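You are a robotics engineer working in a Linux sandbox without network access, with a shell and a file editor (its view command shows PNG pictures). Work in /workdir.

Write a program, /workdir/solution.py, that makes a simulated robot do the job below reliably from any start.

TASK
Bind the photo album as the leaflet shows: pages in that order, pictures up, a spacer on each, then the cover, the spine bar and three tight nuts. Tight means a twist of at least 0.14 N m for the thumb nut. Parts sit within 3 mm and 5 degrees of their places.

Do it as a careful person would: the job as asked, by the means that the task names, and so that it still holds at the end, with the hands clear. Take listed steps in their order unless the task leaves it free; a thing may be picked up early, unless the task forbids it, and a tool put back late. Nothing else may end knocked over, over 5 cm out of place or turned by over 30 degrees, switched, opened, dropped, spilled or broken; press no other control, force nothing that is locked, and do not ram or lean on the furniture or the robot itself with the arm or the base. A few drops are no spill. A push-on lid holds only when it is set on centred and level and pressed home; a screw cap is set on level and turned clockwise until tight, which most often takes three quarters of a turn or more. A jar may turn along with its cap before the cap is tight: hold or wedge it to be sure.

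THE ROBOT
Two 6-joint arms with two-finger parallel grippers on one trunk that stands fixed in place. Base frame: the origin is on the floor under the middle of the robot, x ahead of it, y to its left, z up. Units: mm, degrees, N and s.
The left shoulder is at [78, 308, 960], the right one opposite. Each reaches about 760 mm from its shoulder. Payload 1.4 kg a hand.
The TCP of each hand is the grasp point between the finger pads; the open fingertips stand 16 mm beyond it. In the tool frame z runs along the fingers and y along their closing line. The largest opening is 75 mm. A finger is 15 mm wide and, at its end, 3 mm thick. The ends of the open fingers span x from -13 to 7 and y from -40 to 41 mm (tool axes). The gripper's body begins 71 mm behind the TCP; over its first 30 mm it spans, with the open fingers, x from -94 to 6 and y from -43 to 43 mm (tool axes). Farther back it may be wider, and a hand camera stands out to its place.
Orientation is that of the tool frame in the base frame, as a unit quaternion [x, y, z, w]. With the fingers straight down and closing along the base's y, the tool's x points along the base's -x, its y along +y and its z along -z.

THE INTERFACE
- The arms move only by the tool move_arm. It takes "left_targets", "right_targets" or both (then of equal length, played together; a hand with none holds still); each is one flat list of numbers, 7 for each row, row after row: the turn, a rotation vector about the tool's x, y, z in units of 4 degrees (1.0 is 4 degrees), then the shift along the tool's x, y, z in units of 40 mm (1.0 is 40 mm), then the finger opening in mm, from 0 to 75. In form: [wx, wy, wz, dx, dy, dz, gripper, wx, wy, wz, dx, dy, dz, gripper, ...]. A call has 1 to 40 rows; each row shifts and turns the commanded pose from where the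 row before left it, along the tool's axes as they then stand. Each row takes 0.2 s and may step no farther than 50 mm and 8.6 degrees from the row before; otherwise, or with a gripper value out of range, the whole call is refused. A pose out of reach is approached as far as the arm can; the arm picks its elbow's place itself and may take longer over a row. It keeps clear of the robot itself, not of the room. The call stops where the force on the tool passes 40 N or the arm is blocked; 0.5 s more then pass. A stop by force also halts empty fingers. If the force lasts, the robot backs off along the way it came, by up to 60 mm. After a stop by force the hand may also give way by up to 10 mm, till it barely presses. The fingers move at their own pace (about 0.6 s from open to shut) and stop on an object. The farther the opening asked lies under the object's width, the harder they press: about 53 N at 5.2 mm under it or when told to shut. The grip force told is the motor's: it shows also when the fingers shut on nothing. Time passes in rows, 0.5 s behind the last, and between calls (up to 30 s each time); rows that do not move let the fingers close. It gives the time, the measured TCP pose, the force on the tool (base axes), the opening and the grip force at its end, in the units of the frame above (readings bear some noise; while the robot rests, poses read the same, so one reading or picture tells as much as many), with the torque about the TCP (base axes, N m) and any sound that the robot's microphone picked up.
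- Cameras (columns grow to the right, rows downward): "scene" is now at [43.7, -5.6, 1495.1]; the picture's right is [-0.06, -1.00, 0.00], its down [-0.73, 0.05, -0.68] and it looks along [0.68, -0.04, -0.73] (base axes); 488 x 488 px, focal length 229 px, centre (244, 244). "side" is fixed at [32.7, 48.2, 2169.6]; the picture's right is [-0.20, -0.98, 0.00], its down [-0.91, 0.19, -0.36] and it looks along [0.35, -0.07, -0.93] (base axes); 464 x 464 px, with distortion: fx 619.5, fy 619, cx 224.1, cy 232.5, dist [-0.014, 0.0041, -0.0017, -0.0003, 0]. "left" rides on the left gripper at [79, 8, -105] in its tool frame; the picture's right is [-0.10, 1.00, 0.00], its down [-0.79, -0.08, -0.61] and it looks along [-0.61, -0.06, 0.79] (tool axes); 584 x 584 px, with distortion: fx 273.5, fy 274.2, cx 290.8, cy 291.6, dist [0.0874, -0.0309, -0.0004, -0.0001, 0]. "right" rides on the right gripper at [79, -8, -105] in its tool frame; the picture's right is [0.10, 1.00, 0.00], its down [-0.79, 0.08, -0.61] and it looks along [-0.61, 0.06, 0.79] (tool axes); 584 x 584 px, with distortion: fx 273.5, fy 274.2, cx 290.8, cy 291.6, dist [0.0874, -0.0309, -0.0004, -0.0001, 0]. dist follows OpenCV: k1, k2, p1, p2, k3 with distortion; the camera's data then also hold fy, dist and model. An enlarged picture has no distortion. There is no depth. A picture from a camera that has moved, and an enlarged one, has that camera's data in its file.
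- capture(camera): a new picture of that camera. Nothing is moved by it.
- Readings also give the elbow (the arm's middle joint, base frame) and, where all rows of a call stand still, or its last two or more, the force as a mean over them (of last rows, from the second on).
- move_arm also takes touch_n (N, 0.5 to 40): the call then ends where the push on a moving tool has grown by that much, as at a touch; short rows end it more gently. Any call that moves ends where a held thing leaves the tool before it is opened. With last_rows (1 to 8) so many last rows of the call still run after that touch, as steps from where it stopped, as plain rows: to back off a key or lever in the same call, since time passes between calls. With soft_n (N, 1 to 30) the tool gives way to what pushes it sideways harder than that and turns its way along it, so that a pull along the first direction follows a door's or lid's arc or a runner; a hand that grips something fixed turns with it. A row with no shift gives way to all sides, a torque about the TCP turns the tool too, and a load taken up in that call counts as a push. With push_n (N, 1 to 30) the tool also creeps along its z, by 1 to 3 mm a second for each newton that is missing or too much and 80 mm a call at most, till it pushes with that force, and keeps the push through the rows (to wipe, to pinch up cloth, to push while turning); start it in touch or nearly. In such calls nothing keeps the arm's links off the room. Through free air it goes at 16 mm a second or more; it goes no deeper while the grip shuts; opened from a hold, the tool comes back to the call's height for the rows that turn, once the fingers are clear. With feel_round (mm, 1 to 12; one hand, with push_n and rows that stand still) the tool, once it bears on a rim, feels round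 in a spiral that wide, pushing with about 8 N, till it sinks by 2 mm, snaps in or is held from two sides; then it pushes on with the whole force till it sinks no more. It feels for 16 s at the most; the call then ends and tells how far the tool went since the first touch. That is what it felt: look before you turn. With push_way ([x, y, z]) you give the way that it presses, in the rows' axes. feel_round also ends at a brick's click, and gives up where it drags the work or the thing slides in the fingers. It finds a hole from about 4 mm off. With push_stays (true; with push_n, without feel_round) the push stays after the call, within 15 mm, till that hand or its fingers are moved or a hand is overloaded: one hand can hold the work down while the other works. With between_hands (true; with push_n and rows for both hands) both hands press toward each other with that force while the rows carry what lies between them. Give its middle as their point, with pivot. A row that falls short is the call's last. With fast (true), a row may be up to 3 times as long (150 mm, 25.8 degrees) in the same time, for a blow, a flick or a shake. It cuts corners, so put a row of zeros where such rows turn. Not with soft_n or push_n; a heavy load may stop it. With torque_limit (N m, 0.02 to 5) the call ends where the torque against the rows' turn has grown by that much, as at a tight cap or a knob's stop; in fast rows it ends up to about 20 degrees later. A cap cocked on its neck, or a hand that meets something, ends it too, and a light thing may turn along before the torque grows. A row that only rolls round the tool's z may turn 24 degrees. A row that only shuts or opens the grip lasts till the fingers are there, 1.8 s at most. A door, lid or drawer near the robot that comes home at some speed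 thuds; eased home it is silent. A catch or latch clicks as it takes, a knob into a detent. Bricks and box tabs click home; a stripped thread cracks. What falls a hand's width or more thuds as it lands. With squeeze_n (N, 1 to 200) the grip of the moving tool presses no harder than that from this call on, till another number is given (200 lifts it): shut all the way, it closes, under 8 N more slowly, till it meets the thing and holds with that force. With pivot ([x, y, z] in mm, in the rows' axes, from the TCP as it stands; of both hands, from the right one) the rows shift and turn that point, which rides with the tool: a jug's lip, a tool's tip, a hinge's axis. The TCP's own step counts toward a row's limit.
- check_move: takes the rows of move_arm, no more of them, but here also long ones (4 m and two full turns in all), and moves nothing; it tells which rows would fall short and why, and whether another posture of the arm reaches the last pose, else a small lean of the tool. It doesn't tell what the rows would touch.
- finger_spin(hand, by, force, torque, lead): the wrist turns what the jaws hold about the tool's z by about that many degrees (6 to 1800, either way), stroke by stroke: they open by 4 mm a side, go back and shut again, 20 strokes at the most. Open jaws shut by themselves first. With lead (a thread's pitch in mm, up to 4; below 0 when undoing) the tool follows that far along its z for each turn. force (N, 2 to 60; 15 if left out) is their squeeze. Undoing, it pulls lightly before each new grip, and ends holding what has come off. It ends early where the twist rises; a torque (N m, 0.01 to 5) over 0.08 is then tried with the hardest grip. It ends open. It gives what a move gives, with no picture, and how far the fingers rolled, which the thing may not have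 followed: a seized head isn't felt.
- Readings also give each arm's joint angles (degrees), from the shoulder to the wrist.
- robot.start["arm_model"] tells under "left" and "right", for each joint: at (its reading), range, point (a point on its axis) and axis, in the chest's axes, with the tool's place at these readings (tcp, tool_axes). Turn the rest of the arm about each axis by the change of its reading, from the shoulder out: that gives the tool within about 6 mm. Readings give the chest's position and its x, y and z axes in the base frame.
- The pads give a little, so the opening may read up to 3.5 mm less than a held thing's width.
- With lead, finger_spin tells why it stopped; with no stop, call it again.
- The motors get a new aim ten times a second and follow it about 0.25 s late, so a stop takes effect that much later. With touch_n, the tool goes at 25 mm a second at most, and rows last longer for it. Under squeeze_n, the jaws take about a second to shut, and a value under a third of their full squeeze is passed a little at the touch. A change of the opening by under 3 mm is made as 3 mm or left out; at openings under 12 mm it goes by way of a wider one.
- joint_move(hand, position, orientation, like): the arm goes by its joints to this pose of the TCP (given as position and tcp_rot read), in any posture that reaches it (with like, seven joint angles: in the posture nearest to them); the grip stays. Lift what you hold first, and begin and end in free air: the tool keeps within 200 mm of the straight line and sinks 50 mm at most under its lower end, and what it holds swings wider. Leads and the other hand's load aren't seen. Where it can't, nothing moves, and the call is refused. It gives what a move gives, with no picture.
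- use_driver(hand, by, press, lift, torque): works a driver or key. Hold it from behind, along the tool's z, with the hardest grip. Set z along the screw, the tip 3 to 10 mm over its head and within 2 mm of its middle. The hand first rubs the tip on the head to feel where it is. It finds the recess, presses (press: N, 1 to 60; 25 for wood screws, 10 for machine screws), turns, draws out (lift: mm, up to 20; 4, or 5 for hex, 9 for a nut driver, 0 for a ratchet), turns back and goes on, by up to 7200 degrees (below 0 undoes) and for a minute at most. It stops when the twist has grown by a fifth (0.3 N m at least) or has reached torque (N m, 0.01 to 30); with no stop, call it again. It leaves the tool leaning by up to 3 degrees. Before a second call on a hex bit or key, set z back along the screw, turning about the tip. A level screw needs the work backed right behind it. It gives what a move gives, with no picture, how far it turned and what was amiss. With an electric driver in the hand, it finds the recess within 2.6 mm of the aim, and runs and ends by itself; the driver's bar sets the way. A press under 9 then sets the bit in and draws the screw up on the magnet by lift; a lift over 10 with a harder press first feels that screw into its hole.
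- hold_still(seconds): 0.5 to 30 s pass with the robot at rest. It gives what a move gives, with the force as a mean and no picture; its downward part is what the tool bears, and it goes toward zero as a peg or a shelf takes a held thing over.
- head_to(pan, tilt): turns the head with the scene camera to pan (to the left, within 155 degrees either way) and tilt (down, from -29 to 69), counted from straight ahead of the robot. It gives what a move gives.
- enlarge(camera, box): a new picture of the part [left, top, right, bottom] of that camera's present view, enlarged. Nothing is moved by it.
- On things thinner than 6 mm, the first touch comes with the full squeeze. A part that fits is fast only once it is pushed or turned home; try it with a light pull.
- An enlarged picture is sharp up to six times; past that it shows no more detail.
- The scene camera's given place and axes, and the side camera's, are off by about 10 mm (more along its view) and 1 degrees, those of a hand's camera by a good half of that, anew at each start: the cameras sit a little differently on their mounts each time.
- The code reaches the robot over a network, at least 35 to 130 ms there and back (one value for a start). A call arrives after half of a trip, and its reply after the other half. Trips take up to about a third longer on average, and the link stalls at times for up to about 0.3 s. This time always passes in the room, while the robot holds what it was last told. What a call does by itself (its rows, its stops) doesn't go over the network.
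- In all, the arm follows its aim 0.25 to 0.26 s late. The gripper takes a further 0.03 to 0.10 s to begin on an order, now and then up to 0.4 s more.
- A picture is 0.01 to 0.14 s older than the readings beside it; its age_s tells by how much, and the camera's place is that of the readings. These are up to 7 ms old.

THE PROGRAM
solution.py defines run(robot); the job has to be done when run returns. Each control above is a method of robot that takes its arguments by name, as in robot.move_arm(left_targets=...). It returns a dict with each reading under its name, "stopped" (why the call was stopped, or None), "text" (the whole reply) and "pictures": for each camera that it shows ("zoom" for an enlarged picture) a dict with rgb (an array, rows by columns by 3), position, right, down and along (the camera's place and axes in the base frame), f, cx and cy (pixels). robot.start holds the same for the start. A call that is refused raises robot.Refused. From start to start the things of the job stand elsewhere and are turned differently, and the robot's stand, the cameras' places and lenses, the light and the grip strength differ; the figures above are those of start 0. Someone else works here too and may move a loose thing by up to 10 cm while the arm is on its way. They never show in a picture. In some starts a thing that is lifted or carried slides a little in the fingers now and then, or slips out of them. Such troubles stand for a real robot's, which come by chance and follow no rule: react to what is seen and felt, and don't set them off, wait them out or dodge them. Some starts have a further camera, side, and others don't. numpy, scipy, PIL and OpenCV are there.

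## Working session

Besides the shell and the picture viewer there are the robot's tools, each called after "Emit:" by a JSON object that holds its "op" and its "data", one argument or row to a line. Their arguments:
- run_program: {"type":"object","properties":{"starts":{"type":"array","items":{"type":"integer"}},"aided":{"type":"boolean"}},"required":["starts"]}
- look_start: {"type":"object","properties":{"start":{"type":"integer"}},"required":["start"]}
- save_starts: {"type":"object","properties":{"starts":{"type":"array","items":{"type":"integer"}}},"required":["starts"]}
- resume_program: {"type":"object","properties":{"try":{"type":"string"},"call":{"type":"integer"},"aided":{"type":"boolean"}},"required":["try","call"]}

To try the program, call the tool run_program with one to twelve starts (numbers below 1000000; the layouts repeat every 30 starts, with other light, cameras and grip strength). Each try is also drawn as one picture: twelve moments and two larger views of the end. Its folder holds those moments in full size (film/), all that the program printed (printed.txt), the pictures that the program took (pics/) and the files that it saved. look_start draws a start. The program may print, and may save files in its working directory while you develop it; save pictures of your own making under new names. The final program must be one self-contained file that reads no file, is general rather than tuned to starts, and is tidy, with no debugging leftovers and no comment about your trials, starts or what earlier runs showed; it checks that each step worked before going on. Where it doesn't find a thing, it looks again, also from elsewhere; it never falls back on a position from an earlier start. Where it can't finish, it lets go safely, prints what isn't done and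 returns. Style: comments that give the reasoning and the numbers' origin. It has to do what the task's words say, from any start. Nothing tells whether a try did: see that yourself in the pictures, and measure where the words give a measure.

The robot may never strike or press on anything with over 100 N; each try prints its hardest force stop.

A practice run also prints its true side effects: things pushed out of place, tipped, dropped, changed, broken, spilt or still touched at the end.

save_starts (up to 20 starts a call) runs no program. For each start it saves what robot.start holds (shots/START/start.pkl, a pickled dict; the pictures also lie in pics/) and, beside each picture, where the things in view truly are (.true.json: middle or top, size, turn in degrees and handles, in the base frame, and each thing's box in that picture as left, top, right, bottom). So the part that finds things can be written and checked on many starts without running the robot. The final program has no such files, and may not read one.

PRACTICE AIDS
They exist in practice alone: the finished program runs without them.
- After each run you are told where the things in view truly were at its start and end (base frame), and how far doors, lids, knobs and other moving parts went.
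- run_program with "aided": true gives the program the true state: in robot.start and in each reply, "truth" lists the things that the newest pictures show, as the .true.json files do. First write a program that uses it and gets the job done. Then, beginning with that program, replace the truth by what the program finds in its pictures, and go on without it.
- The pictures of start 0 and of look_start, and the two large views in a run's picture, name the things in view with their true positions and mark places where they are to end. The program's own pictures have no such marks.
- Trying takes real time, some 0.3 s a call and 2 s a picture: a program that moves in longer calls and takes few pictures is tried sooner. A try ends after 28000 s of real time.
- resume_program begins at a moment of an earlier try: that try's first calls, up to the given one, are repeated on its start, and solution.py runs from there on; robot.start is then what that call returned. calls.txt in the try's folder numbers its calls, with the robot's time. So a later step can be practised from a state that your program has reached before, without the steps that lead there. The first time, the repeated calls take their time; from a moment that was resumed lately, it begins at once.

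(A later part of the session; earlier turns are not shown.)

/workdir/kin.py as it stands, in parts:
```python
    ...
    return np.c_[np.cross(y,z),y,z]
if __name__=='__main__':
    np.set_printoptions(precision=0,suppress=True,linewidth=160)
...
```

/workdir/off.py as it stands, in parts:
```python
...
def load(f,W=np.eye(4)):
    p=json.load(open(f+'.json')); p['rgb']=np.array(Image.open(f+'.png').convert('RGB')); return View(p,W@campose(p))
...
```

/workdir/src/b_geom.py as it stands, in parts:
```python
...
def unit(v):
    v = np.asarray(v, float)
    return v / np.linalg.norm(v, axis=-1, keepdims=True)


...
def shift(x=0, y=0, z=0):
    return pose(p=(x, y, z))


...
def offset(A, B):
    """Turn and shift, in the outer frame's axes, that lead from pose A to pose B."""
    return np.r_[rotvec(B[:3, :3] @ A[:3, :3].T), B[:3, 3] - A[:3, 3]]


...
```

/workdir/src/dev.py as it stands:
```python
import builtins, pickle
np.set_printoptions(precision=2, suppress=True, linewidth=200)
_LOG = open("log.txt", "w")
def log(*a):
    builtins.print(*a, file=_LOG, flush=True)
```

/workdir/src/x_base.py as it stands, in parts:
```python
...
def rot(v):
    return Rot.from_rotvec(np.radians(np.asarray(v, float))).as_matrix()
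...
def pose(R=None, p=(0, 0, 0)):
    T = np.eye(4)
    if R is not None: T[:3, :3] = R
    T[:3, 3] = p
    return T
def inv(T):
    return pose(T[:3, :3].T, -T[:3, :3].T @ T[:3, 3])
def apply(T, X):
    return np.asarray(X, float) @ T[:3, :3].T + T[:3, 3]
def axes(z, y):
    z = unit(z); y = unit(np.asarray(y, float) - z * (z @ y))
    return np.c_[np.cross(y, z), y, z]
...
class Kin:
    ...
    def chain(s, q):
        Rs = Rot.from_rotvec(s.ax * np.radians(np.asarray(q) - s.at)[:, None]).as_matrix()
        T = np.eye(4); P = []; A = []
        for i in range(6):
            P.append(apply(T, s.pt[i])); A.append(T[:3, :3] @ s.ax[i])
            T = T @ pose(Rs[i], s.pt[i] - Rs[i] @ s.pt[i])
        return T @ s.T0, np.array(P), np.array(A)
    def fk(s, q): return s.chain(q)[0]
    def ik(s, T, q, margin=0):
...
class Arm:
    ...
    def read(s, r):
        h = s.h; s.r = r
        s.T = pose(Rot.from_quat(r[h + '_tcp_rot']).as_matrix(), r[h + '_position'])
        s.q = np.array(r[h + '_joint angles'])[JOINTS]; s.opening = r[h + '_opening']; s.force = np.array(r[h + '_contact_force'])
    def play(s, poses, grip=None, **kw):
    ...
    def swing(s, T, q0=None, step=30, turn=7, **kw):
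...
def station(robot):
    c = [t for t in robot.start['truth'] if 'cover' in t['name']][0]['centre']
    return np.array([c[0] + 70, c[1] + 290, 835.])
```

```bash
cd /workdir && cat > am.py <<'E'
exec(open('off.py').read())
_g={}; exec(open('src/x_base.py').read(),_g); Kin=_g['Kin']
out=pickle.load(open('poses9b.pkl','rb'))
NOM={'left':pose(rot((-28.5,-31.35,91.75)),(79.2,7.6,-105)),'right':pose(rot((-30.65,-27.7,81.03)),(79.2,-7.6,-104.7))}
def torques(K,q,com):
    T,P,A=K.chain(q)
    pts=[(P[1]+P[2])/2,(P[2]+P[3])/2,(P[3]+P[4])/2,(P[4]+P[5])/2,apply(T,com)]; m=[1.3,1.0,.45,.4,.95]
    return np.array([sum(m[k]*A[j]@np.cross(pts[k]-P[j],(0,0,-9.81)) for k in range(max(j-1,0),5))/1000 for j in range(6)])
DATA=[]
for s in (6,17):
    r=pickle.load(open(f'runs/009_start{s}/rec.pkl','rb')); sh=r['shots']
    W=inv(shift(*(r['S']-(0,0,50))))
    for side in ('left','right'):
        K=Kin(r['model'][side],np.array([0,0,960.]))
        D=[]
        for (s2,i),T in out.items():
            if s2!=s or sh[i]['side']!=side: continue
            q,_=K.ik(sh[i]['hand'],sh[i]['q']); qc,_=K.ik(sh[i]['cmd'],q)
            D.append(((q+sh[i]['q'])/2*np.array([0,0,0,1,1,1])+q*np.array([1,1,1,0,0,0]),qc,inv(W)@T))
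        DATA.append((s,side,K,D))
        com=np.array([-25,0,-85.])
        tau=[torques(K,q,com) for q,_,_ in D]
        def res(x,mode):
            o=[]
            M=NOM[side]@pose(rot(x[12:15]),x[15:18])
            for (q,qc,C),t in zip(D,tau):
                d=x[:6]+x[6:12]*t
                if mode>=1: d=d+x[18:24]*np.tanh(t/.1)
                if mode>=2: d=d+x[24:30]*np.sign(qc-q)
                e=offset(K.fk(q+d),C@inv(M)); o.append(e/np.array([.1]*3+[.4]*3))
            return np.r_[np.ravel(o),x[:6]/1.5,x[6:12]/1.,x[12:15]/.6,x[15:18]/4,x[18:30]/.5]
        for mode in (0,1,2):
            f=least_squares(res,np.zeros(30),args=(mode,),loss='soft_l1'); e=f.fun[:len(D)*6].reshape(-1,6)*np.array([.1]*3+[.4]*3)
            print(s,side,mode,'rms',np.sqrt((e**2).mean(0)),'off',f.x[:6],'c',f.x[6:12],'mount',f.x[12:18],*(['bl',f.x[18:24]] if mode else []),*(['dir',f.x[24:30]] if mode>1 else []))
        print('tau',np.min(tau,0),np.max(tau,0))
        print('cmd-read',np.array([np.r_[qc-q,t[1:]] for (q,qc,_),t in zip(D,tau)])[:8])
E
python am.py
```

```text
6 left 0 rms [0.55 0.35 0.27 1.09 1.9  0.93] off [-1.59  2.03 -2.92  3.89 -1.71 -1.36] c [ 0.   -0.09  0.17 -0.11 -0.69 -0.56] mount [ 0.28 -0.1  -0.11  5.39 -3.87  9.12]
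6 left 1 rms [0.55 0.35 0.27 1.08 1.9  0.93] off [-1.59  1.9  -2.77  3.71 -1.7  -1.36] c [-0.   -0.09  0.17 -0.1  -0.7  -0.09] mount [ 0.28 -0.11 -0.11  5.4  -3.86  9.12] bl [ 0.    0.14 -0.15  0.16  0.   -0.08]
6 left 2 rms [0.53 0.41 0.21 1.09 1.75 0.77] off [-1.62  2.07 -3.13  4.13 -1.82 -1.39] c [ 0.   -0.11  0.22 -0.35 -0.4  -0.26] mount [ 0.36 -0.12 -0.1   5.41 -3.95  8.99] bl [ 0.    0.14 -0.16  0.16  0.07 -0.06] dir [-0.09  0.07  0.01 -0.05  0.1  -0.09]
tau [ 0.    3.15  5.64  0.55 -0.41 -0.15] [ 0.   10.84  6.99  1.67  0.57  0.13]
cmd-read [[ 0.24  0.2   0.11 -0.26 -0.05  0.24  7.97  5.64  0.93  0.57 -0.15]
 [ 0.5  -0.03 -0.31  0.82  0.37  0.19  6.44  6.51  1.31  0.14 -0.1 ]
 [ 0.12  0.33 -0.12 -0.75  0.45 -0.47  6.88  6.3   1.16 -0.41  0.1 ]
 [-0.33 -0.36  0.34 -0.08 -0.38  0.09  5.36  6.73  1.39 -0.24 -0.01]
 [-0.11  0.36 -0.54  0.4  -0.26  0.31  8.65  5.9   0.9   0.55 -0.14]
 [ 0.08 -0.31  0.46 -0.48 -0.13 -0.28  6.12  6.57  1.52  0.17 -0.07]
 [ 0.37  0.19  0.33 -0.1   0.37 -0.22  6.07  6.36  1.4  -0.31  0.13]
 [-0.12 -0.01 -0.27  0.66 -0.24  0.1   3.74  6.31  1.14  0.47 -0.08]]
6 right 0 rms [0.53 0.26 0.18 1.35 2.67 1.52] off [-0.84  3.6  -2.41  5.12  1.04 -1.14] c [-0.   -0.12 -0.23  1.03 -0.58  0.65] mount [ -0.25   0.36  -0.11   4.06 -10.44  -0.23]
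6 right 1 rms [0.52 0.27 0.18 1.32 2.66 1.53] off [-0.84  3.44 -2.32  4.94  1.02 -1.15] c [ 0.   -0.12 -0.22  1.02 -0.93  0.12] mount [ -0.23   0.35  -0.12   4.07 -10.47  -0.2 ] bl [-0.    0.16 -0.15  0.17  0.12  0.08]
6 right 2 rms [0.55 0.28 0.24 1.05 1.99 1.35] off [-0.92  3.62 -1.4   4.64  1.01 -1.07] c [ 0.   -0.11 -0.36  1.05 -0.84 -0.21] mount [-0.3   0.35 -0.11  4.39 -8.78 -1.45] bl [ 0.    0.16 -0.12  0.17  0.02 -0.13] dir [-0.24  0.05  0.12 -0.   -0.14 -0.07]
tau [ 0.    6.86  6.03  0.68 -0.56 -0.08] [ 0.   11.94  6.84  1.43  0.24  0.12]
cmd-read [[ 0.19  0.17 -0.1  -0.21  0.08 -0.21 11.13  6.5   0.83 -0.17  0.06]
 [-0.13 -0.48  0.36 -0.25 -0.23  0.54  9.87  6.49  1.01  0.24 -0.08]
 [ 0.08  0.15 -0.13  0.16 -0.2  -0.26 10.92  6.45  0.76  0.1   0.03]
 [-0.28 -0.3   0.15 -0.13 -0.67 -0.38 10.44  6.4   0.8   0.19  0.04]
 [ 0.57 -0.11  0.05 -0.23  0.53  0.46  6.86  6.41  1.15 -0.38  0.12]
 [-0.18  0.44 -0.43  0.24  0.17  0.26 11.8   6.37  0.68 -0.23 -0.02]
 [ 0.07 -0.59  0.32 -0.3  -0.33 -0.3   7.82  6.12  1.43 -0.2   0.04]
 [ 0.24  0.5  -0.85  0.72  0.61  0.37  9.44  6.19  0.7  -0.56  0.06]]
17 left 0 rms [0.18 0.33 0.21 0.86 1.08 0.89] off [-1.43  0.23 -0.48  0.91 -2.49 -0.19] c [ 0.    0.03 -0.02  0.74  0.07 -0.27] mount [ 0.16 -0.23 -0.21  1.32  3.65 -7.  ]
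17 left 1 rms [0.16 0.32 0.21 0.85 1.1  0.92] off [-1.43  0.23 -0.51  0.89 -2.49 -0.19] c [ 0.    0.03 -0.01  0.75  0.41  0.23] mount [ 0.15 -0.23 -0.21  1.3   3.64 -7.1 ] bl [-0.    0.03 -0.05  0.04 -0.11 -0.09]
17 left 2 rms [0.17 0.32 0.16 0.97 1.15 0.78] off [-1.42  0.28 -0.53  1.03 -2.48 -0.19] c [-0.    0.03 -0.01  0.62  0.12  0.13] mount [ 0.15 -0.24 -0.21  1.26  3.7  -7.39] bl [ 0.    0.03 -0.06  0.05  0.02 -0.08] dir [-0.08 -0.04 -0.   -0.01  0.01 -0.03]
tau [ 0.    3.8   5.35  0.18 -0.43 -0.15] [ 0.   13.78  6.8   1.77  0.68  0.12]
cmd-read [[ 0.53  0.34  0.31 -0.55 -0.4  -0.07  8.15  6.45  1.01  0.45 -0.01]
 [ 0.37 -0.3   0.39 -0.39  0.49  0.33  4.86  6.71  1.66  0.16 -0.09]
 [-0.16  0.53 -0.45  0.15 -0.45  0.23 12.44  5.67  0.18  0.68 -0.02]
 [ 0.19 -0.18  0.6  -0.51  0.52 -0.29 13.78  6.39  0.78 -0.19 -0.  ]
 [-0.4  -0.24  0.06  0.12 -0.83 -0.38  6.16  6.75  1.45  0.24 -0.05]
 [ 0.12  0.54 -0.49  0.17  0.47 -0.37 11.42  6.68  0.98 -0.04  0.03]
 [-0.28 -0.24  0.46 -0.73 -0.62 -0.29  7.66  6.4   1.42  0.13  0.1 ]
 [ 0.12  0.46 -0.26 -0.54  0.2   0.44  9.81  6.47  1.44 -0.17  0.12]]
17 right 0 rms [0.53 0.23 0.24 1.25 2.3  1.65] off [-1.53  2.9  -2.21  4.3  -0.51 -0.07] c [ 0.   -0.05 -0.12  1.02 -1.15 -1.15] mount [-0.06 -0.33 -0.42  1.62 -4.24 -0.86]
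17 right 1 rms [0.54 0.23 0.24 1.22 2.26 1.65] off [-1.52  2.75 -2.06  4.08 -0.51 -0.07] c [-0.   -0.05 -0.11  1.   -1.24  0.1 ] mount [-0.   -0.32 -0.41  1.6  -4.1  -0.9 ] bl [-0.    0.15 -0.14  0.16  0.   -0.23]
17 right 2 rms [0.5  0.27 0.24 1.24 2.26 1.56] off [-1.49  2.5  -1.56  4.12 -0.44 -0.04] c [-0.   -0.04 -0.2   1.15 -1.58 -0.01] mount [ 0.01 -0.39 -0.43  1.34 -4.87 -0.03] bl [-0.    0.15 -0.12  0.16  0.23 -0.22] dir [ 0.07  0.03  0.14  0.04  0.01 -0.05]
tau [ 0.    5.53  5.97  0.59 -0.58 -0.13] [ 0.   13.46  6.87  1.68  0.16  0.11]
cmd-read [[ 0.11  0.53 -0.55  0.16 -0.44  0.29 12.88  6.31  0.75  0.16 -0.03]
 [ 0.22 -0.56  0.89 -1.17  0.3  -0.35 12.58  6.53  0.87 -0.33  0.08]
 [ 0.23  0.65 -0.72  0.42  0.21  0.34 13.46  6.36  0.67 -0.41  0.09]
 [ 0.12 -0.81  0.58  0.05  0.09  0.3  12.85  6.28  0.59 -0.4   0.03]
 [-0.09 -0.47  0.3  -0.37 -0.21 -0.14  9.7   6.59  1.38 -0.1   0.11]
 [-0.05  0.58 -0.74  0.61  0.09  0.21 12.51  6.69  1.07 -0.07  0.05]
 [ 0.07 -0.5   0.26 -0.08  0.27  0.21  9.69  6.67  1.29  0.1  -0.1 ]
 [ 0.33 -0.23  0.01 -0.14  0.33 -0.22  7.16  6.78  1.39 -0.21  0.01]]
```

```bash
cd /workdir && cat > am2.py <<'E'
src=open('am.py').read()
exec(src[:src.index("        com=np.array")])
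com=np.array([-25,0,-85.])
SC=np.array([.08]*3+[.3]*3)
def cols(K,q,qc):
    T,P,A=K.chain(q); t=torques(K,q,com); p=T[:3,3]; C={}
    def rotcol(a,c): return np.r_[a,np.radians(np.cross(a,p-c))]
    def trcol(a): return np.r_[0,0,0,a]
    J=[rotcol(A[j],P[j]) for j in range(6)]
    C['off']=(J,1.5); C['sag']=([J[j]*t[j] for j in range(1,6)],[.1,.15,1,1,1])
    C['mount']=([rotcol(T[:3,k],apply(T,(79,0,-105)))*.6 for k in range(3)]+[trcol(T[:3,k])*4 for k in range(3)],1)
    C['base']=([rotcol(np.eye(3)[k],P[0]) for k in range(2)]+[trcol(np.eye(3)[k])*3 for k in range(3)],1)
    C['gain']=([J[j]*(q[j]-[30,20,100,20,90,0][j])/57 for j in range(6)],1)
    C['quad']=([J[j]*((q[j]-[30,20,100,20,90,0][j])/57)**2 for j in range(6)],1)
    C['dir']=([J[j]*np.sign(qc[j]-q[j]) for j in range(6)],.3)
    C['bl']=([J[j]*np.tanh(t[j]/.03) for j in range(3,6)],.5)
    lk=[]; ln=[]
    for j in range(5):
        d=unit(P[j+1]-P[j]) if j else np.cross(A[0],A[1]); e=unit(np.cross(A[j+1],d)) if abs(A[j+1]@d)<.9 else np.cross(A[j+1],A[j]); 
        lk+=[rotcol(np.cross(e,A[j+1]),P[j+1]),rotcol(e,P[j+1])]; ln+=[trcol(e),trcol(A[j+1]),trcol(np.cross(e,A[j+1]))]
    C['twist']=(lk,.5); C['len']=(ln,1.5)
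    # droop of the hand about the wrist, under its own weight
    m=np.cross(apply(T,com)-P[4],(0,0,-1))/100
    C['droop']=([np.r_[m,np.radians(np.cross(m,p-P[4]))],np.r_[m,0,0,0]],2)
    return C
def fit(K,D,side,names,verbose=False):
    x=None; A=[];b=[]
    for q,qc,Cam in D:
        C=cols(K,q,qc); A.append(np.vstack([np.array(C[n][0])*np.reshape(C[n][1],(-1,1)) for n in names]).T/SC[:,None])
        b.append(offset(K.fk(q),Cam@inv(NOM[side]))/SC)
    A=np.array(A); b=np.array(b); loo=[]
    for i in range(len(D)):
        k=np.arange(len(D))!=i; a=A[k].reshape(-1,A.shape[2]); x=np.linalg.solve(a.T@a+np.eye(a.shape[1]),a.T@b[k].ravel()); loo.append((b[i]-A[i]@x)*SC)
    if verbose:
        k=0
        for n in names:
            m=len(C[n][0]); print('   ',n,x[k:k+m]*C[n][1]); k+=m
    loo=np.array(loo); return np.median(np.linalg.norm(loo[:,:3],axis=1)),np.median(np.linalg.norm(loo[:,3:],axis=1))
if __name__=='__main__':
  base=['off','sag','mount']
  for extra in ([],['base'],['gain'],['dir'],['bl'],['twist'],['len'],['droop'],['base','gain'],['base','twist'],['base','len'],['base','twist','len'],['base','twist','len','gain'],['base','twist','len','bl'],['base','twist','len','dir'],['base','twist','len','gain','quad','bl','dir','droop']):
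    print(extra,np.array([fit(K,D,side,base+extra) for s,side,K,D in DATA]).ravel())
  for s,side,K,D in DATA: print(s,side); fit(K,D,side,base+['base','twist','len','gain','quad','bl','dir','droop'],True)
E
python am2.py
```

```text
[] [0.6  2.19 0.48 2.9  0.33 1.39 0.56 2.34]
['base'] [0.26 1.21 0.22 1.31 0.19 0.9  0.18 1.15]
['gain'] [0.59 2.2  0.41 2.46 0.36 1.49 0.46 2.38]
['dir'] [0.59 2.51 0.53 2.94 0.33 1.29 0.65 2.85]
['bl'] [0.63 2.17 0.57 2.92 0.29 1.49 0.6  2.47]
['twist'] [0.42 2.42 0.33 2.25 0.27 1.74 0.34 2.6 ]
['len'] [0.34 2.66 0.3  2.79 0.24 1.8  0.27 2.32]
['droop'] [0.55 2.01 0.41 3.13 0.32 1.37 0.59 2.31]
['base', 'gain'] [0.28 1.27 0.19 1.2  0.18 1.21 0.17 1.12]
['base', 'twist'] [0.32 1.2  0.19 1.46 0.2  1.18 0.22 1.66]
['base', 'len'] [0.27 1.17 0.19 1.19 0.18 1.23 0.16 1.25]
['base', 'twist', 'len'] [0.27 1.19 0.16 1.45 0.19 1.27 0.17 1.86]
['base', 'twist', 'len', 'gain'] [0.33 1.39 0.19 1.35 0.21 1.38 0.21 1.69]
['base', 'twist', 'len', 'bl'] [0.28 1.25 0.21 1.44 0.21 1.27 0.17 1.63]
['base', 'twist', 'len', 'dir'] [0.22 0.68 0.15 0.64 0.22 1.   0.18 1.55]
['base', 'twist', 'len', 'gain', 'quad', 'bl', 'dir', 'droop'] [0.24 0.78 0.18 0.62 0.32 1.31 0.17 1.76]
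6 left
    off [ 0.04  1.55  0.23  2.21 -2.07 -0.04]
    sag [ 0.05  0.04  0.31 -0.2  -0.52]
    mount [ 0.    0.87 -0.43 -1.09  1.37  1.06]
    base [-0.2  -2.26  3.56  1.17  0.08]
    twist [ 0.02 -0.    0.49  0.32  0.32 -0.07 -0.44  0.35  0.2   0.65]
    len [-0.06 -0.16  1.49  0.29 -0.16 -2.18 -0.45 -0.16  1.93 -0.16  0.45 -0.54  0.4  -0.6  -0.45]
    gain [-0.48 -0.15  0.22  0.94 -0.14  0.01]
    quad [-0.12 -0.42  0.15  0.19 -0.02 -0.11]
    bl [ 0.25  0.15 -0.05]
    dir [-0.17  0.    0.   -0.03 -0.06 -0.01]
    droop [0.46 0.88]
6 right
    off [ 0.28  0.75 -0.71  3.23  0.8   0.1 ]
    sag [-0.01  0.06  0.68  0.43  0.25]
    mount [-0.48 -0.11 -0.17  1.74  0.62  0.35]
    base [-0.32 -0.48  4.55 -1.21 -0.27]
    twist [ 0.38  0.03 -0.04 -0.12  0.11 -0.2   0.32 -0.41  0.2   0.11]
    len [-0.2  -0.05 -0.53  0.32 -0.05  0.45 -0.89 -0.05 -0.19  0.05 -0.66  0.52  1.57  0.2  -0.67]
    gain [-0.43 -0.03 -0.17 -0.31 -0.63 -0.13]
    quad [-0.16  0.11  0.01  0.21 -0.05 -0.12]
    bl [ 0.36  0.04 -0.18]
    dir [-0.16 -0.05 -0.   -0.02 -0.05 -0.06]
    droop [ 0.44 -1.86]
17 left
    off [-0.51 -0.06  0.9   0.49 -1.89  0.54]
    sag [ 0.1  -0.13  0.23  0.76 -0.81]
    mount [ 0.12  0.34 -0.21  0.65  0.22 -1.5 ]
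    base [ 0.21 -0.8   2.83  1.09  0.52]
    twist [-0.   -0.03 -0.3  -0.18 -0.19 -0.04 -0.06  0.33  0.15 -0.27]
    len [-0.39  0.79 -0.69 -0.21  0.79 -2.49  0.09  0.79 -0.92  0.79  0.32 -2.95  0.88  0.84 -0.32]
    gain [ 0.81 -0.11  0.39  0.29  0.23 -0.11]
    quad [ 0.37  0.39 -0.18 -0.02 -0.28  0.02]
    bl [ 0.05 -0.08 -0.01]
    dir [-0.11  0.04  0.07  0.02 -0.04 -0.01]
    droop [ 0.76 -0.38]
17 right
    off [-0.2   0.01  0.79  2.95 -0.18  1.31]
    sag [-0.01 -0.1   0.91  0.76 -0.08]
    mount [ 1.33 -0.45  0.27  1.59  0.25  0.4 ]
    base [-0.9  -0.2   4.01 -0.76  0.41]
    twist [ 0.31  0.02  0.28  0.    0.13 -0.2   0.43 -0.45 -0.07  0.01]
    len [ 0.31 -1.13 -0.61 -0.17 -1.13 -0.6  -0.49 -1.13  0.55  1.13 -0.95  0.16 -0.68  0.22 -0.95]
    gain [ 0.38  0.27  0.06  0.24 -0.51 -0.05]
    quad [-0.9   0.15 -0.06  0.08  0.31 -0.02]
    bl [ 0.33 -0.1   0.01]
    dir [-0.08  0.    0.04 -0.03 -0.05 -0.05]
    droop [-0.17 -0.75]
```

```bash
cd /workdir && cat > t.py <<'E'
exec(open('am2.py').read().replace("__name__=='__main__'","0"))
for s,side,K,D in DATA: print(s,side,fit(K,D,side,['off','sag','mount','base','dir','bl'],True))
import matplotlib; matplotlib.use('Agg')
E
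python t.py 2>&1 | tail -32; cat > t2.py <<'E'
exec(open('off.py').read())
_g={}; exec(open('src/x_base.py').read(),_g); Kin=_g['Kin']
for s in (6,):
    r=pickle.load(open(f'runs/009_start{s}/rec.pkl','rb'))
    for side in ('right',):
        K=Kin(r['model'][side],np.array([0,0,960.])); st=[d for d in r['steps'] if d['side']==side]; prev=None
        for d in st:
            q,_=K.ik(d['hand'],d['q']); qc,_=K.ik(d['cmd'],q)
            if prev is not None: print(' | '.join('%5.2f %5.2f %5.2f'%(qc[j]-prev[j],q[j]-prev[j],qc[j]-q[j]) for j in range(6)), d['F'])
            prev=q
E
python t2.py
```

```text
    sag [ 0.   -0.03  0.35  1.    0.11]
    mount [-0.02  0.96 -0.45 -1.04  1.36  1.83]
    base [ 0.12 -1.93  3.76  1.4   0.06]
    dir [-0.16  0.    0.02  0.   -0.04 -0.05]
    bl [ 0.23  0.05 -0.02]
6 left (np.float64(0.23878389373232245), np.float64(0.7077525605646731))
    off [ 0.31  0.85 -0.26  4.08  0.92  0.12]
    sag [0.03 0.01 0.21 0.17 0.02]
    mount [-0.43  0.14 -0.17  1.55  0.63 -0.65]
    base [-0.27 -1.16  5.8   0.15 -1.07]
    dir [-0.16 -0.02  0.02 -0.01 -0.04 -0.03]
    bl [0.45 0.07 0.02]
6 right (np.float64(0.16642432279590033), np.float64(0.8857484938706663))
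    off [-0.77  0.19  0.31  0.81 -2.55  0.54]
    sag [ 0.04 -0.    0.35  0.37  0.29]
    mount [ 0.13  0.19 -0.22  0.44  0.23 -2.47]
    base [ 0.26 -0.57  2.23  1.    0.38]
    dir [-0.1   0.    0.03 -0.   -0.05  0.02]
    bl [ 0.09  0.02 -0.01]
17 left (np.float64(0.1961182302747658), np.float64(1.012424486218018))
    off [-0.3   0.29  0.66  4.15 -0.4   1.19]
    sag [ 0.05 -0.08  0.42  0.59  0.06]
    mount [ 1.34 -0.32  0.24  1.4   0.25 -0.31]
    base [-0.1  -1.13  5.87 -0.05 -0.72]
    dir [-0.07 -0.02  0.01 -0.02 -0.08 -0.08]
    bl [0.46 0.03 0.04]
17 right (np.float64(0.19513112669343302), np.float64(1.1371315046866328))
Traceback (most recent call last):
  File "/workdir/t.py", line 3, in <module>
    import matplotlib; matplotlib.use('Agg')
    ^^^^^^^^^^^^^^^^^
ModuleNotFoundError: No module named 'matplotlib'
-0.31 -0.33  0.02 | -0.73 -0.24 -0.49 |  0.13  0.08  0.05 |  0.38  0.11  0.27 | -0.50 -0.24 -0.26 | -0.55 -0.39 -0.15 [4.4 5.6 0.2]
-0.10  0.18 -0.28 | -0.07  0.04 -0.12 | -1.04 -0.96 -0.08 |  1.12  0.95  0.17 | -0.67 -0.20 -0.47 | -0.76 -0.24 -0.52 [-5.7 -6.  -2.1]
 0.01  0.13 -0.12 | -0.12 -0.06 -0.06 |  0.42  0.41  0.01 | -0.93 -1.32  0.39 |  0.15  0.02  0.13 |  0.27  0.16  0.11 [1.6 1.9 1.4]
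-0.39 -0.32 -0.07 |  0.17  0.22 -0.06 | -0.01  0.15 -0.16 |  1.15  0.84  0.31 | -0.14 -0.08 -0.07 |  0.55  0.43  0.12 [-4.2 -2.3 -1.3]
 0.25  0.03  0.22 | -0.25  0.02 -0.27 | -0.44 -0.08 -0.36 |  0.77  0.06  0.71 |  0.53  0.43  0.10 | -0.16 -0.08 -0.08 [-3.  -2.2 -1.3]
 0.03  0.10 -0.07 | -0.46 -0.06 -0.40 |  0.35  0.11  0.24 | -0.54 -0.46 -0.08 | -0.79 -0.32 -0.46 | -0.60 -0.27 -0.33 [ 0.1  1.2 -0.3]
 0.41  0.26  0.15 | -0.45 -0.22 -0.23 |  0.20  0.22 -0.03 |  0.59  0.26  0.33 |  0.49  0.32  0.17 |  0.75  0.72  0.03 [6.3 4.5 0.4]
 0.07  0.04  0.03 |  0.43  0.16  0.27 | -1.03 -0.31 -0.71 |  0.96  0.34  0.61 |  0.08 -0.00  0.08 | -0.39 -0.40  0.01 [-2.2 -1.6  0. ]
-0.29 -0.21 -0.08 | -0.03 -0.04  0.01 | -0.53 -0.26 -0.27 |  0.30  0.07  0.23 | -0.33 -0.04 -0.29 | -0.15 -0.00 -0.15 [-1.9 -1.2 -0.6]
 0.42  0.25  0.17 | -0.38 -0.02 -0.36 | -0.03 -0.06  0.03 |  0.28  0.06  0.22 | -0.23 -0.03 -0.20 | -0.05  0.02 -0.06 [ 3.1  0.5 -0.5]
-0.34 -0.20 -0.14 | -0.38 -0.14 -0.24 |  0.52  0.73 -0.21 | -0.31 -0.69  0.38 | -0.49 -0.13 -0.37 |  0.29  0.05  0.25 [1.8 2.3 0.4]
 0.18  0.18 -0.00 | -0.55 -0.40 -0.14 | -0.27 -0.00 -0.27 |  0.77  0.17  0.59 |  0.08  0.08  0.01 | -0.96 -0.85 -0.11 [ 0.7  1.4 -1.4]
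-0.00 -0.08  0.08 | -1.10 -0.76 -0.34 |  1.07  1.00  0.07 | -0.46 -0.65  0.19 | -0.27 -0.09 -0.18 | -0.27 -0.26 -0.00 [2.5 3.9 0.1]
-0.05 -0.06  0.01 |  1.31  1.05  0.26 | -1.96 -1.62 -0.34 |  1.75  1.28  0.47 | -0.65 -0.33 -0.32 |  1.76  1.50  0.26 [-2.7 -2.6 -0.8]
-0.67 -0.57 -0.09 | -0.81 -0.29 -0.52 |  1.30  0.94  0.35 | -0.99 -0.74 -0.25 | -0.50 -0.29 -0.21 | -1.21 -1.12 -0.09 [3.9 6.  0.5]
-0.04 -0.04  0.00 |  0.40  0.14  0.27 | -0.93 -0.59 -0.34 |  0.20 -0.14  0.34 | -0.29 -0.13 -0.16 |  0.29 -0.01  0.30 [ 0.8  3.5 -0.5]
-0.07  0.35 -0.42 | -0.25  0.00 -0.26 |  0.62 -0.01  0.63 | -0.88 -0.40 -0.48 |  0.43  0.48 -0.05 |  0.28  0.38 -0.09 [4.9 4.3 2.3]
 0.27  0.22  0.04 | -0.56 -0.23 -0.33 |  0.53  0.65 -0.12 |  1.00  0.24  0.76 |  0.55  0.63 -0.07 | -0.23  0.08 -0.31 [6.4 5.1 0.3]
 0.13  0.12  0.02 | -0.26 -0.02 -0.24 | -0.58 -0.21 -0.37 |  1.19  0.68  0.51 | -0.80 -0.48 -0.32 | -0.50 -0.39 -0.12 [-3.3 -3.9 -3.3]
-0.23 -0.15 -0.07 |  0.45  0.10  0.35 |  0.01  0.34 -0.33 |  0.08 -0.47  0.55 | -0.02 -0.03  0.02 | -0.76 -0.75 -0.01 [-5.5 -5.1 -2.9]
-1.09 -1.10  0.00 |  1.10  0.78  0.32 | -1.99 -1.35 -0.64 |  1.08  0.57  0.51 | -0.83 -0.80 -0.04 |  0.66  0.19  0.47 [-2.9 -3.6 -0.4]
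 1.07  0.74  0.32 | -0.97 -0.55 -0.42 | -0.13 -0.01 -0.12 |  1.25  0.55  0.70 |  0.05  0.01  0.04 |  2.03  1.58  0.45 [ 3.3  1.2 -0.5]
-0.75 -0.58 -0.17 | -4.29 -3.88 -0.41 |  6.08  5.81  0.27 | -6.35 -6.25 -0.10 | -0.33 -0.17 -0.17 | -1.54 -1.66  0.12 [3.1 4.3 1.8]
 1.21  0.96  0.25 |  3.90  3.71  0.20 | -5.16 -4.91 -0.25 |  5.53  5.17  0.36 |  1.65  1.55  0.10 |  1.45  1.37  0.07 [-3.3 -4.4 -1.4]
-1.21 -0.95 -0.25 | -0.32 -0.11 -0.21 | -1.20 -0.75 -0.44 |  1.18  0.59  0.59 | -2.67 -2.42 -0.25 | -2.78 -2.79  0.01 [-0.5 -0.1 -1.7]
 1.90  1.74  0.16 | -0.23 -0.08 -0.16 |  2.45  2.57 -0.11 | -2.59 -2.90  0.31 |  3.57  3.21  0.37 |  2.33  2.13  0.20 [2.9 3.  1.7]
-1.02 -0.72 -0.29 |  0.86  0.41  0.45 | -1.19 -0.38 -0.81 |  1.02  0.29  0.74 | -0.08 -0.03 -0.05 |  0.29  0.20  0.09 [-1.4 -0.7 -0.3]
-0.98 -0.73 -0.25 |  0.07  0.01  0.06 | -1.41 -1.33 -0.09 |  0.32  0.09  0.23 | -1.09 -0.75 -0.34 | -2.09 -1.77 -0.32 [-2.  -2.5 -1.6]
 1.01  0.83  0.18 |  0.75  0.51  0.23 | -2.56 -2.12 -0.44 |  3.90  3.35  0.56 | -0.21 -0.26  0.05 |  3.05  2.85  0.20 [-3.  -4.7 -1.5]
 0.33  0.28  0.05 | -0.49 -0.03 -0.46 |  2.61  2.13  0.48 | -3.30 -2.83 -0.47 |  1.81  1.62  0.19 | -4.53 -4.05 -0.48 [3.4 2.2 1.1]
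-0.26 -0.04 -0.21 |  0.91  0.52  0.39 | -1.55 -0.99 -0.56 |  1.34  0.77  0.57 | -0.81 -0.51 -0.31 |  2.68  2.33  0.34 [-4.  -4.8 -2. ]
-1.41 -1.07 -0.34 |  0.03  0.00  0.03 | -1.88 -1.44 -0.44 |  3.84  3.24  0.60 | -4.71 -4.45 -0.26 | -2.43 -2.09 -0.35 [-6.8 -3.9 -1.9]
 0.43  0.13  0.31 | -2.25 -1.64 -0.61 |  7.67  7.17  0.50 | -7.16 -6.78 -0.38 |  4.74  4.08  0.66 |  4.12  3.65  0.47 [3.  2.2 0.4]
 0.70  0.76 -0.06 |  1.11  0.68  0.44 | -8.52 -8.34 -0.19 |  7.82  7.29  0.53 | -0.21 -0.03 -0.18 | -1.90 -1.61 -0.29 [-4.4 -4.5 -1.7]
-0.40  0.01 -0.41 |  2.66  2.33  0.33 | -0.44 -0.20 -0.24 |  1.29  0.76  0.53 | -4.55 -4.05 -0.51 |  0.40  0.40 -0.00 [0.6 1.1 1.7]
 0.46  0.52 -0.06 | -4.96 -4.53 -0.43 |  5.70  5.33  0.38 | -4.81 -4.51 -0.30 |  5.60  5.63 -0.03 | -0.20  0.13 -0.33 [6.1 4.6 1.5]
-0.07 -0.10  0.03 |  4.53  3.81  0.72 | -3.10 -2.14 -0.96 | -0.24 -0.72  0.48 |  0.99  0.70  0.29 |  3.34  2.97  0.37 [-3.1 -3.3 -1.5]
 0.76  0.33  0.42 | -4.61 -4.33 -0.28 |  9.50  9.40  0.11 | -7.95 -7.82 -0.13 |  1.59  1.35  0.24 |  0.49  0.27  0.22 [ 4.5  5.7 -0.2]
 0.32 -0.11  0.43 |  8.13  7.09  1.04 | -16.88 -15.57 -1.31 | 14.33 13.45  0.88 | -2.68 -2.50 -0.18 | -1.58 -1.53 -0.05 [-6.1 -5.9 -3. ]
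-1.07 -0.86 -0.21 | -4.53 -4.23 -0.30 |  6.44  6.52 -0.07 | -3.91 -4.18  0.26 | -2.24 -1.81 -0.43 | -1.57 -1.32 -0.24 [2.7 6.1 1.8]
-0.13  0.00 -0.13 | -0.04 -0.13  0.08 | -0.32  0.20 -0.52 |  0.41 -0.05  0.46 | -0.63 -0.15 -0.48 |  0.03  0.04 -0.01 [-0.4  0.  -0.1]
-0.23 -0.03 -0.19 | -0.09 -0.02 -0.06 | -0.57  0.00 -0.58 |  0.69  0.00  0.69 | -0.37 -0.02 -0.35 |  0.01 -0.03  0.04 [ 1.2  0.5 -1. ]
-0.05  0.12 -0.17 | -0.03  0.05 -0.07 | -0.65 -0.04 -0.61 |  0.84  0.28  0.55 | -0.17  0.11 -0.29 |  0.10  0.03  0.07 [ 0.8 -1.  -0.1]
-0.39 -0.20 -0.20 |  0.38 -0.04  0.42 | -1.08 -0.27 -0.81 |  0.66 -0.10  0.75 | -0.44 -0.27 -0.17 | -0.15 -0.22  0.06 [-0.4  0.9  1.3]
 0.00  0.04 -0.04 |  0.08 -0.00  0.08 | -0.20 -0.02 -0.18 |  0.37  0.04  0.33 | -0.01  0.02 -0.03 |  0.32  0.04  0.27 [-0.5  0.2  0. ]
-0.13 -0.07 -0.06 |  0.27  0.00  0.27 | -0.34  0.02 -0.36 |  0.18 -0.05  0.23 | -0.13 -0.03 -0.10 |  0.07 -0.06  0.13 [-1.4 -1.5 -0.2]
 0.08  0.21 -0.14 |  0.14  0.09  0.05 | -0.34 -0.01 -0.32 |  0.44  0.05  0.39 |  0.08  0.16 -0.08 |  0.14  0.08  0.06 [-3.4 -3.2 -1.1]
-0.22 -0.04 -0.18 |  0.13  0.13  0.00 | -0.55 -0.44 -0.10 |  0.46  0.33  0.13 | -0.36  0.01 -0.37 | -0.01  0.08 -0.10 [-0.9 -1.5 -0.4]
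-0.11  0.14 -0.25 |  0.00  0.08 -0.08 |  0.04  0.11 -0.07 | -0.08 -0.18  0.10 | -0.20  0.01 -0.21 | -0.12 -0.10 -0.02 [-0.8 -2.2 -2.3]
```

```bash
cd /workdir && cat > src/x1.py <<'E'
def run(robot):
    L, R = Arm(robot, 'left'), Arm(robot, 'right')
    S = station(robot) + (4, 0, -5); log(S)
    D = axes([0, 0, -1], [0, 1, 0])
    A = R
    A.swing(pose(rot([0, -35, 0]) @ D, S + (-100, -30, 100)))
    T0 = A.cmd.copy()
    def at(d): return pose(T0[:3, :3], T0[:3, 3] + d)
    def rep(tag):
        q, _ = A.kin.ik(A.T, A.q); qc, _ = A.kin.ik(A.cmd, q)
        log(tag, 'cmd', A.cmd[:3, 3] - T0[:3, 3], 'got', A.T[:3, 3] - T0[:3, 3], 'dq', qc - q, A.r['clock'])
    rep('start')
    for k in range(5): A.play([A.cmd]); rep('zero')
    for k in range(3): A.play([A.cmd] * 8); rep('zero8')
    for k in range(2): A.read(robot.hold_still(seconds=1)); rep('hold')
    for k in range(8):
        A.play([at((0, 0, 6)), at((0, 0, 6)), at((0, 0, 3)), T0]); rep('down6')
    for k in range(8):
        A.play([at((0, 0, 6))] + [at((0, 0, 6 - .5 * i)) for i in range(13)]); rep('slow6')
    for k in range(12):
        A.play([at((0, 0, -.5 * k))]); rep('creep z')
    for k in range(12):
        A.play([at((0, .5 * k, -5.5))]); rep('creep y')
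    for k in range(12):
        A.play([at((.5 * k, 5.5, -5.5))]); rep('creep x')
    for k in range(8):
        P = [at(np.array([np.cos(i * 2.1), np.sin(i * 2.1), np.cos(i * 3.14)]) * 6 * (1 - i / 12)) for i in range(13)]
        A.play(P); rep('shake')
    for k in range(6):
        A.play([at((0, 0, 6))]); A.play([T0], touch_n=20); rep('touch')
E
cat src/x_base.py src/dev.py src/x1.py > solution.py
```

```text
(no output)
```

Emit:
{"op": "run_program", "data": {
  "starts": [6],
  "aided": true
}}

```text
start 6: the program ran to its end; ended at 126 s after 83 calls; force stops 0; side effects: none; picture: runs/010_start6/film.png
truly, at the start (base frame, mm): purple album page middle [470.0, -245.0, 824.0], turned 90.0 degrees; spacer strip middle [480.0, 173.0, 756.0], turned -90.0 degrees; blue album page middle [470.0, -347.0, 824.0], turned 90.0 degrees; spacer strip middle [480.0, 217.0, 756.0], turned -90.0 degrees; green album page middle [470.0, -177.0, 824.0], turned 90.0 degrees; spacer strip middle [480.0, 261.0, 756.0], turned -90.0 degrees; yellow album page middle [470.0, -313.0, 824.0], turned 90.0 degrees; spacer strip middle [480.0, 305.0, 756.0], turned -90.0 degrees; orange album page middle [470.0, -381.0, 824.0], turned 90.0 degrees; spacer strip middle [480.0, 349.0, 756.0], turned -90.0 degrees; red album page middle [470.0, -211.0, 824.0], turned 90.0 degrees; spacer strip middle [480.0, 393.0, 756.0], turned -90.0 degrees; album front cover middle [470.0, -280.0, 818.0], turned 90.0 degrees; spine bar middle [480.0, 437.0, 758.0], turned -90.0 degrees; thumb nut middle [328.0, 101.0, 747.0], turned 76.0 degrees; thumb nut middle [384.0, 3.0, 747.0], turned 29.0 degrees
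truly, at the end (base frame, mm): purple album page middle [470.0, -245.0, 824.0], turned 90.0 degrees; spacer strip middle [480.0, 173.0, 756.0], turned -90.0 degrees; blue album page middle [470.0, -347.0, 824.0], turned 90.0 degrees; spacer strip middle [480.0, 217.0, 756.0], turned -90.0 degrees; green album page middle [470.0, -177.0, 824.0], turned 90.0 degrees; spacer strip middle [480.0, 261.0, 756.0], turned -90.0 degrees; yellow album page middle [470.0, -313.0, 824.0], turned 90.0 degrees; spacer strip middle [480.0, 305.0, 756.0], turned -90.0 degrees; orange album page middle [470.0, -381.0, 824.0], turned 90.0 degrees; spacer strip middle [480.0, 349.0, 756.0], turned -90.0 degrees; red album page middle [470.0, -211.0, 824.0], turned 90.0 degrees; spacer strip middle [480.0, 393.0, 756.0], turned -90.0 degrees; album front cover middle [470.0, -280.0, 818.0], turned 90.0 degrees; spine bar middle [480.0, 437.0, 758.0], turned -90.0 degrees; thumb nut middle [328.0, 101.0, 747.0], turned 76.0 degrees; thumb nut middle [384.0, 3.0, 747.0], turned 29.0 degrees
```

```bash
cd /workdir && cat runs/010_start6/log.txt
```

```text
[544.  10. 830.]
start cmd [0. 0. 0.] got [-2.1 -3.7  1.3] dq [ 0.3   0.55 -0.33 -0.65  0.4   0.23] 5.2
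zero cmd [0. 0. 0.] got [-1.6 -2.7  1.9] dq [ 0.25  0.47 -0.11 -0.64  0.4   0.21] 6.1
zero cmd [0. 0. 0.] got [-1.6 -2.7  1.9] dq [ 0.25  0.47 -0.11 -0.64  0.4   0.21] 6.9
zero cmd [0. 0. 0.] got [-1.6 -2.6  1.9] dq [ 0.24  0.45 -0.09 -0.65  0.4   0.2 ] 7.8
zero cmd [0. 0. 0.] got [-1.6 -2.6  2. ] dq [ 0.24  0.45 -0.07 -0.67  0.4   0.2 ] 8.6
zero cmd [0. 0. 0.] got [-1.6 -2.6  2. ] dq [ 0.24  0.45 -0.07 -0.67  0.4   0.2 ] 9.4
zero8 cmd [0. 0. 0.] got [-1.5 -2.5  2. ] dq [ 0.24  0.42 -0.03 -0.69  0.4   0.2 ] 11.7
zero8 cmd [0. 0. 0.] got [-1.5 -2.4  2.1] dq [ 0.23  0.42  0.   -0.69  0.42  0.3 ] 14.0
zero8 cmd [0. 0. 0.] got [-1.5 -2.3  2.1] dq [ 0.22  0.4   0.03 -0.7   0.41  0.3 ] 16.2
hold cmd [0. 0. 0.] got [-1.5 -2.3  2.1] dq [ 0.22  0.4   0.03 -0.7   0.41  0.3 ] 17.8
hold cmd [0. 0. 0.] got [-1.4 -2.2  2.2] dq [ 0.22  0.37  0.09 -0.74  0.41  0.29] 19.4
down6 cmd [0. 0. 0.] got [1.1 0.4 4.8] dq [ 0.15  0.29  0.55 -0.38  0.33  0.16] 20.9
down6 cmd [0. 0. 0.] got [ 1.4 -0.5  3.6] dq [ 0.23  0.27  0.33 -0.18  0.26  0.13] 22.3
down6 cmd [0. 0. 0.] got [0.8 0.3 2.4] dq [ 0.14  0.11  0.34 -0.2   0.29 -0.01] 23.8
down6 cmd [0. 0. 0.] got [0.8 0.7 2.8] dq [ 0.13  0.17  0.32 -0.1   0.41  0.22] 25.2
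down6 cmd [0. 0. 0.] got [1.1 0.8 3.6] dq [ 0.14  0.12  0.57 -0.33  0.39  0.11] 26.7
down6 cmd [0. 0. 0.] got [1.  1.  4.6] dq [ 0.11  0.14  0.78 -0.56  0.38  0.09] 28.1
down6 cmd [0. 0. 0.] got [1.7 0.4 3.3] dq [ 0.2  -0.    0.7  -0.4   0.3   0.06] 29.5
down6 cmd [0. 0. 0.] got [1.2 0.4 2.8] dq [ 0.16  0.05  0.52 -0.29  0.33  0.13] 31.0
slow6 cmd [0. 0. 0.] got [0.6 0.2 2.1] dq [ 0.12  0.03  0.44 -0.35  0.32  0.19] 34.4
slow6 cmd [0. 0. 0.] got [0.1 0.4 1.1] dq [ 0.09 -0.03  0.34 -0.32  0.33 -0.  ] 37.8
slow6 cmd [0. 0. 0.] got [1.  0.9 3.1] dq [ 0.06 -0.06  0.76 -0.53  0.19  0.05] 41.3
slow6 cmd [0. 0. 0.] got [0.  0.2 0.8] dq [ 0.06 -0.06  0.33 -0.35  0.23 -0.01] 44.7
slow6 cmd [0. 0. 0.] got [-0.4  0.1  0.8] dq [ 0.07 -0.04  0.34 -0.45  0.32  0.07] 48.2
slow6 cmd [0. 0. 0.] got [-0.5  0.3  0.3] dq [ 0.01 -0.    0.13 -0.21  0.24  0.05] 51.6
slow6 cmd [0. 0. 0.] got [-1.1  0.1 -0.3] dq [ 0.01  0.04 -0.03 -0.19  0.3   0.01] 55.0
slow6 cmd [0. 0. 0.] got [-1.6  0.3 -0.2] dq [-0.08 -0.    0.08 -0.38  0.19 -0.07] 58.5
creep z cmd [0. 0. 0.] got [-1.6  0.3 -0.2] dq [-0.08 -0.    0.08 -0.38  0.19 -0.07] 59.3
creep z cmd [ 0.   0.  -0.5] got [-1.4 -0.2 -1.1] dq [-0.02  0.03 -0.07 -0.25  0.22 -0.01] 60.1
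creep z cmd [ 0.  0. -1.] got [-1.5 -0.2 -1.1] dq [-0.03  0.06 -0.   -0.35  0.21 -0.02] 61.0
creep z cmd [ 0.   0.  -1.5] got [-1.4 -0.1 -2. ] dq [-0.03  0.02 -0.03 -0.28  0.21 -0.02] 61.9
creep z cmd [ 0.  0. -2.] got [-1.5 -0.1 -2. ] dq [-0.04  0.05  0.04 -0.38  0.21 -0.03] 62.7
creep z cmd [ 0.   0.  -2.5] got [-1.6 -0.4 -3.1] dq [-0.01  0.1  -0.16 -0.22  0.22 -0.01] 63.5
creep z cmd [ 0.  0. -3.] got [-1.5 -0.2 -3.3] dq [ 0.01  0.13 -0.15 -0.18  0.32  0.01] 64.4
creep z cmd [ 0.   0.  -3.5] got [-1.5 -0.2 -3.2] dq [ 0.01  0.15 -0.05 -0.31  0.32  0.01] 65.2
creep z cmd [ 0.  0. -4.] got [-1.1  0.6 -3.3] dq [-0.04  0.14 -0.   -0.15  0.33  0.12] 66.0
creep z cmd [ 0.   0.  -4.5] got [-0.9  0.3 -3.3] dq [ 0.01  0.17  0.07 -0.25  0.32  0.04] 66.9
creep z cmd [ 0.  0. -5.] got [-1.   0.4 -3.6] dq [-0.01  0.17  0.11 -0.3   0.32  0.03] 67.7
creep z cmd [ 0.   0.  -5.5] got [-1.2  0.3 -4.7] dq [-0.02  0.2  -0.07 -0.15  0.31  0.02] 68.6
creep y cmd [ 0.   0.  -5.5] got [-1.2  0.3 -4.7] dq [-0.02  0.2  -0.07 -0.15  0.31  0.02] 69.4
creep y cmd [ 0.   0.5 -5.5] got [-1.6  0.8 -5. ] dq [-0.05  0.26 -0.22 -0.07  0.3  -0.01] 70.3
creep y cmd [ 0.   1.  -5.5] got [-1.5  0.6 -4.8] dq [ 0.03  0.36 -0.33 -0.04  0.33  0.06] 71.1
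creep y cmd [ 0.   1.5 -5.5] got [-1.7  0.9 -4.9] dq [ 0.03  0.42 -0.44  0.02  0.33  0.06] 72.0
creep y cmd [ 0.   2.  -5.5] got [-1.1  0.4 -5.3] dq [ 0.15  0.38 -0.46  0.01  0.24 -0.05] 72.8
creep y cmd [ 0.   2.5 -5.5] got [-1.6  1.6 -5.1] dq [ 0.03  0.36 -0.4  -0.06  0.22 -0.04] 73.8
creep y cmd [ 0.   3.  -5.5] got [-2.1  2.1 -5.1] dq [-0.    0.58 -0.77  0.25  0.23 -0.05] 74.7
creep y cmd [ 0.   3.5 -5.5] got [-1.3  3.3 -5.1] dq [ 0.03  0.42 -0.54  0.28  0.36  0.09] 75.5
creep y cmd [ 0.   4.  -5.5] got [-1.3  3.4 -5.1] dq [ 0.07  0.48 -0.64  0.33  0.38  0.13] 76.3
creep y cmd [ 0.   4.5 -5.5] got [-1.3  3.4 -5.1] dq [ 0.12  0.56 -0.76  0.39  0.4   0.18] 77.2
creep y cmd [ 0.   5.  -5.5] got [-1.4  3.5 -5. ] dq [ 0.15  0.65 -0.87  0.43  0.42  0.21] 78.0
creep y cmd [ 0.   5.5 -5.5] got [-1.8  4.5 -5.4] dq [ 0.07  0.62 -0.92  0.48  0.38  0.13] 78.9
creep x cmd [ 0.   5.5 -5.5] got [-1.7  4.5 -5.4] dq [ 0.08  0.6  -0.89  0.46  0.38  0.14] 79.7
creep x cmd [ 0.5  5.5 -5.5] got [-0.7  4.9 -5.6] dq [ 0.08  0.45 -0.71  0.44  0.38  0.14] 80.6
creep x cmd [ 1.   5.5 -5.5] got [-0.8  5.  -5.5] dq [ 0.02  0.54 -0.81  0.43  0.35  0.08] 81.4
creep x cmd [ 1.5  5.5 -5.5] got [-0.3  4.8 -5.6] dq [ 0.    0.49 -0.75  0.32  0.23 -0.04] 82.3
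creep x cmd [ 2.   5.5 -5.5] got [ 0.5  5.6 -5.7] dq [-0.08  0.38 -0.64  0.39  0.13 -0.08] 83.1
creep x cmd [ 2.5  5.5 -5.5] got [ 0.5  5.6 -5.6] dq [-0.12  0.46 -0.75  0.39  0.11 -0.13] 84.0
creep x cmd [ 3.   5.5 -5.5] got [ 1.   5.5 -5.6] dq [-0.08  0.55 -0.89  0.53  0.22 -0.09] 84.8
creep x cmd [ 3.5  5.5 -5.5] got [ 2.   5.6 -5.3] dq [-0.04  0.46 -0.68  0.41  0.2  -0.18] 85.7
creep x cmd [ 4.   5.5 -5.5] got [ 2.2  5.3 -5.4] dq [-0.04  0.55 -0.84  0.48  0.21 -0.18] 86.5
creep x cmd [ 4.5  5.5 -5.5] got [ 2.7  5.7 -5.2] dq [-0.08  0.49 -0.71  0.39  0.19 -0.21] 87.3
creep x cmd [ 5.   5.5 -5.5] got [ 3.8  5.3 -5.3] dq [-0.06  0.48 -0.75  0.51  0.03 -0.14] 88.2
creep x cmd [ 5.5  5.5 -5.5] got [ 3.5  5.6 -5.1] dq [-0.12  0.65 -0.98  0.64  0.11 -0.09] 89.1
shake cmd [0. 0. 0.] got [-0.9 -0.1  0.5] dq [-0.    0.33 -0.41  0.23  0.16 -0.02] 92.3
shake cmd [0. 0. 0.] got [-0.8  0.4 -1.6] dq [-0.09 -0.03 -0.28  0.23  0.04  0.  ] 95.5
shake cmd [0. 0. 0.] got [-1.8  0.6 -2.3] dq [-0.17  0.   -0.46  0.24  0.06 -0.11] 98.8
shake cmd [0. 0. 0.] got [-1.3 -0.9 -2.1] dq [ 0.03  0.16 -0.66  0.35  0.15  0.08] 102.0
shake cmd [0. 0. 0.] got [-0.9 -0.5 -2.3] dq [ 0.02  0.03 -0.5   0.33  0.15  0.07] 105.2
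shake cmd [0. 0. 0.] got [-0.1  0.2 -1. ] dq [ 0.    0.03 -0.3   0.35  0.08 -0.  ] 108.5
shake cmd [0. 0. 0.] got [-0.8 -0.3 -2.8] dq [-0.02  0.03 -0.66  0.57  0.07  0.07] 111.7
shake cmd [0. 0. 0.] got [-0.8 -0.4 -3. ] dq [ 0.02 -0.03 -0.58  0.46  0.15  0.07] 115.0
touch cmd [0. 0. 0.] got [ 2.1 -0.1  1.2] dq [0.25 0.01 0.15 0.25 0.26 0.15] 116.8
touch cmd [0. 0. 0.] got [ 0.8 -0.1 -0.5] dq [ 0.11 -0.05 -0.06  0.24  0.13  0.1 ] 118.5
touch cmd [0. 0. 0.] got [ 0.1 -0.4 -1.8] dq [ 0.11 -0.   -0.39  0.42  0.19  0.06] 120.2
touch cmd [0. 0. 0.] got [ 0.2  0.2 -0.3] dq [ 0.06  0.09 -0.23  0.34  0.22  0.16] 121.9
touch cmd [0. 0. 0.] got [ 0.3 -0.2 -1. ] dq [ 0.1  -0.04 -0.16  0.22  0.19  0.06] 123.8
touch cmd [0. 0. 0.] got [-0.5 -1.  -2.6] dq [ 0.11  0.02 -0.56  0.41  0.16  0.04] 125.6
```

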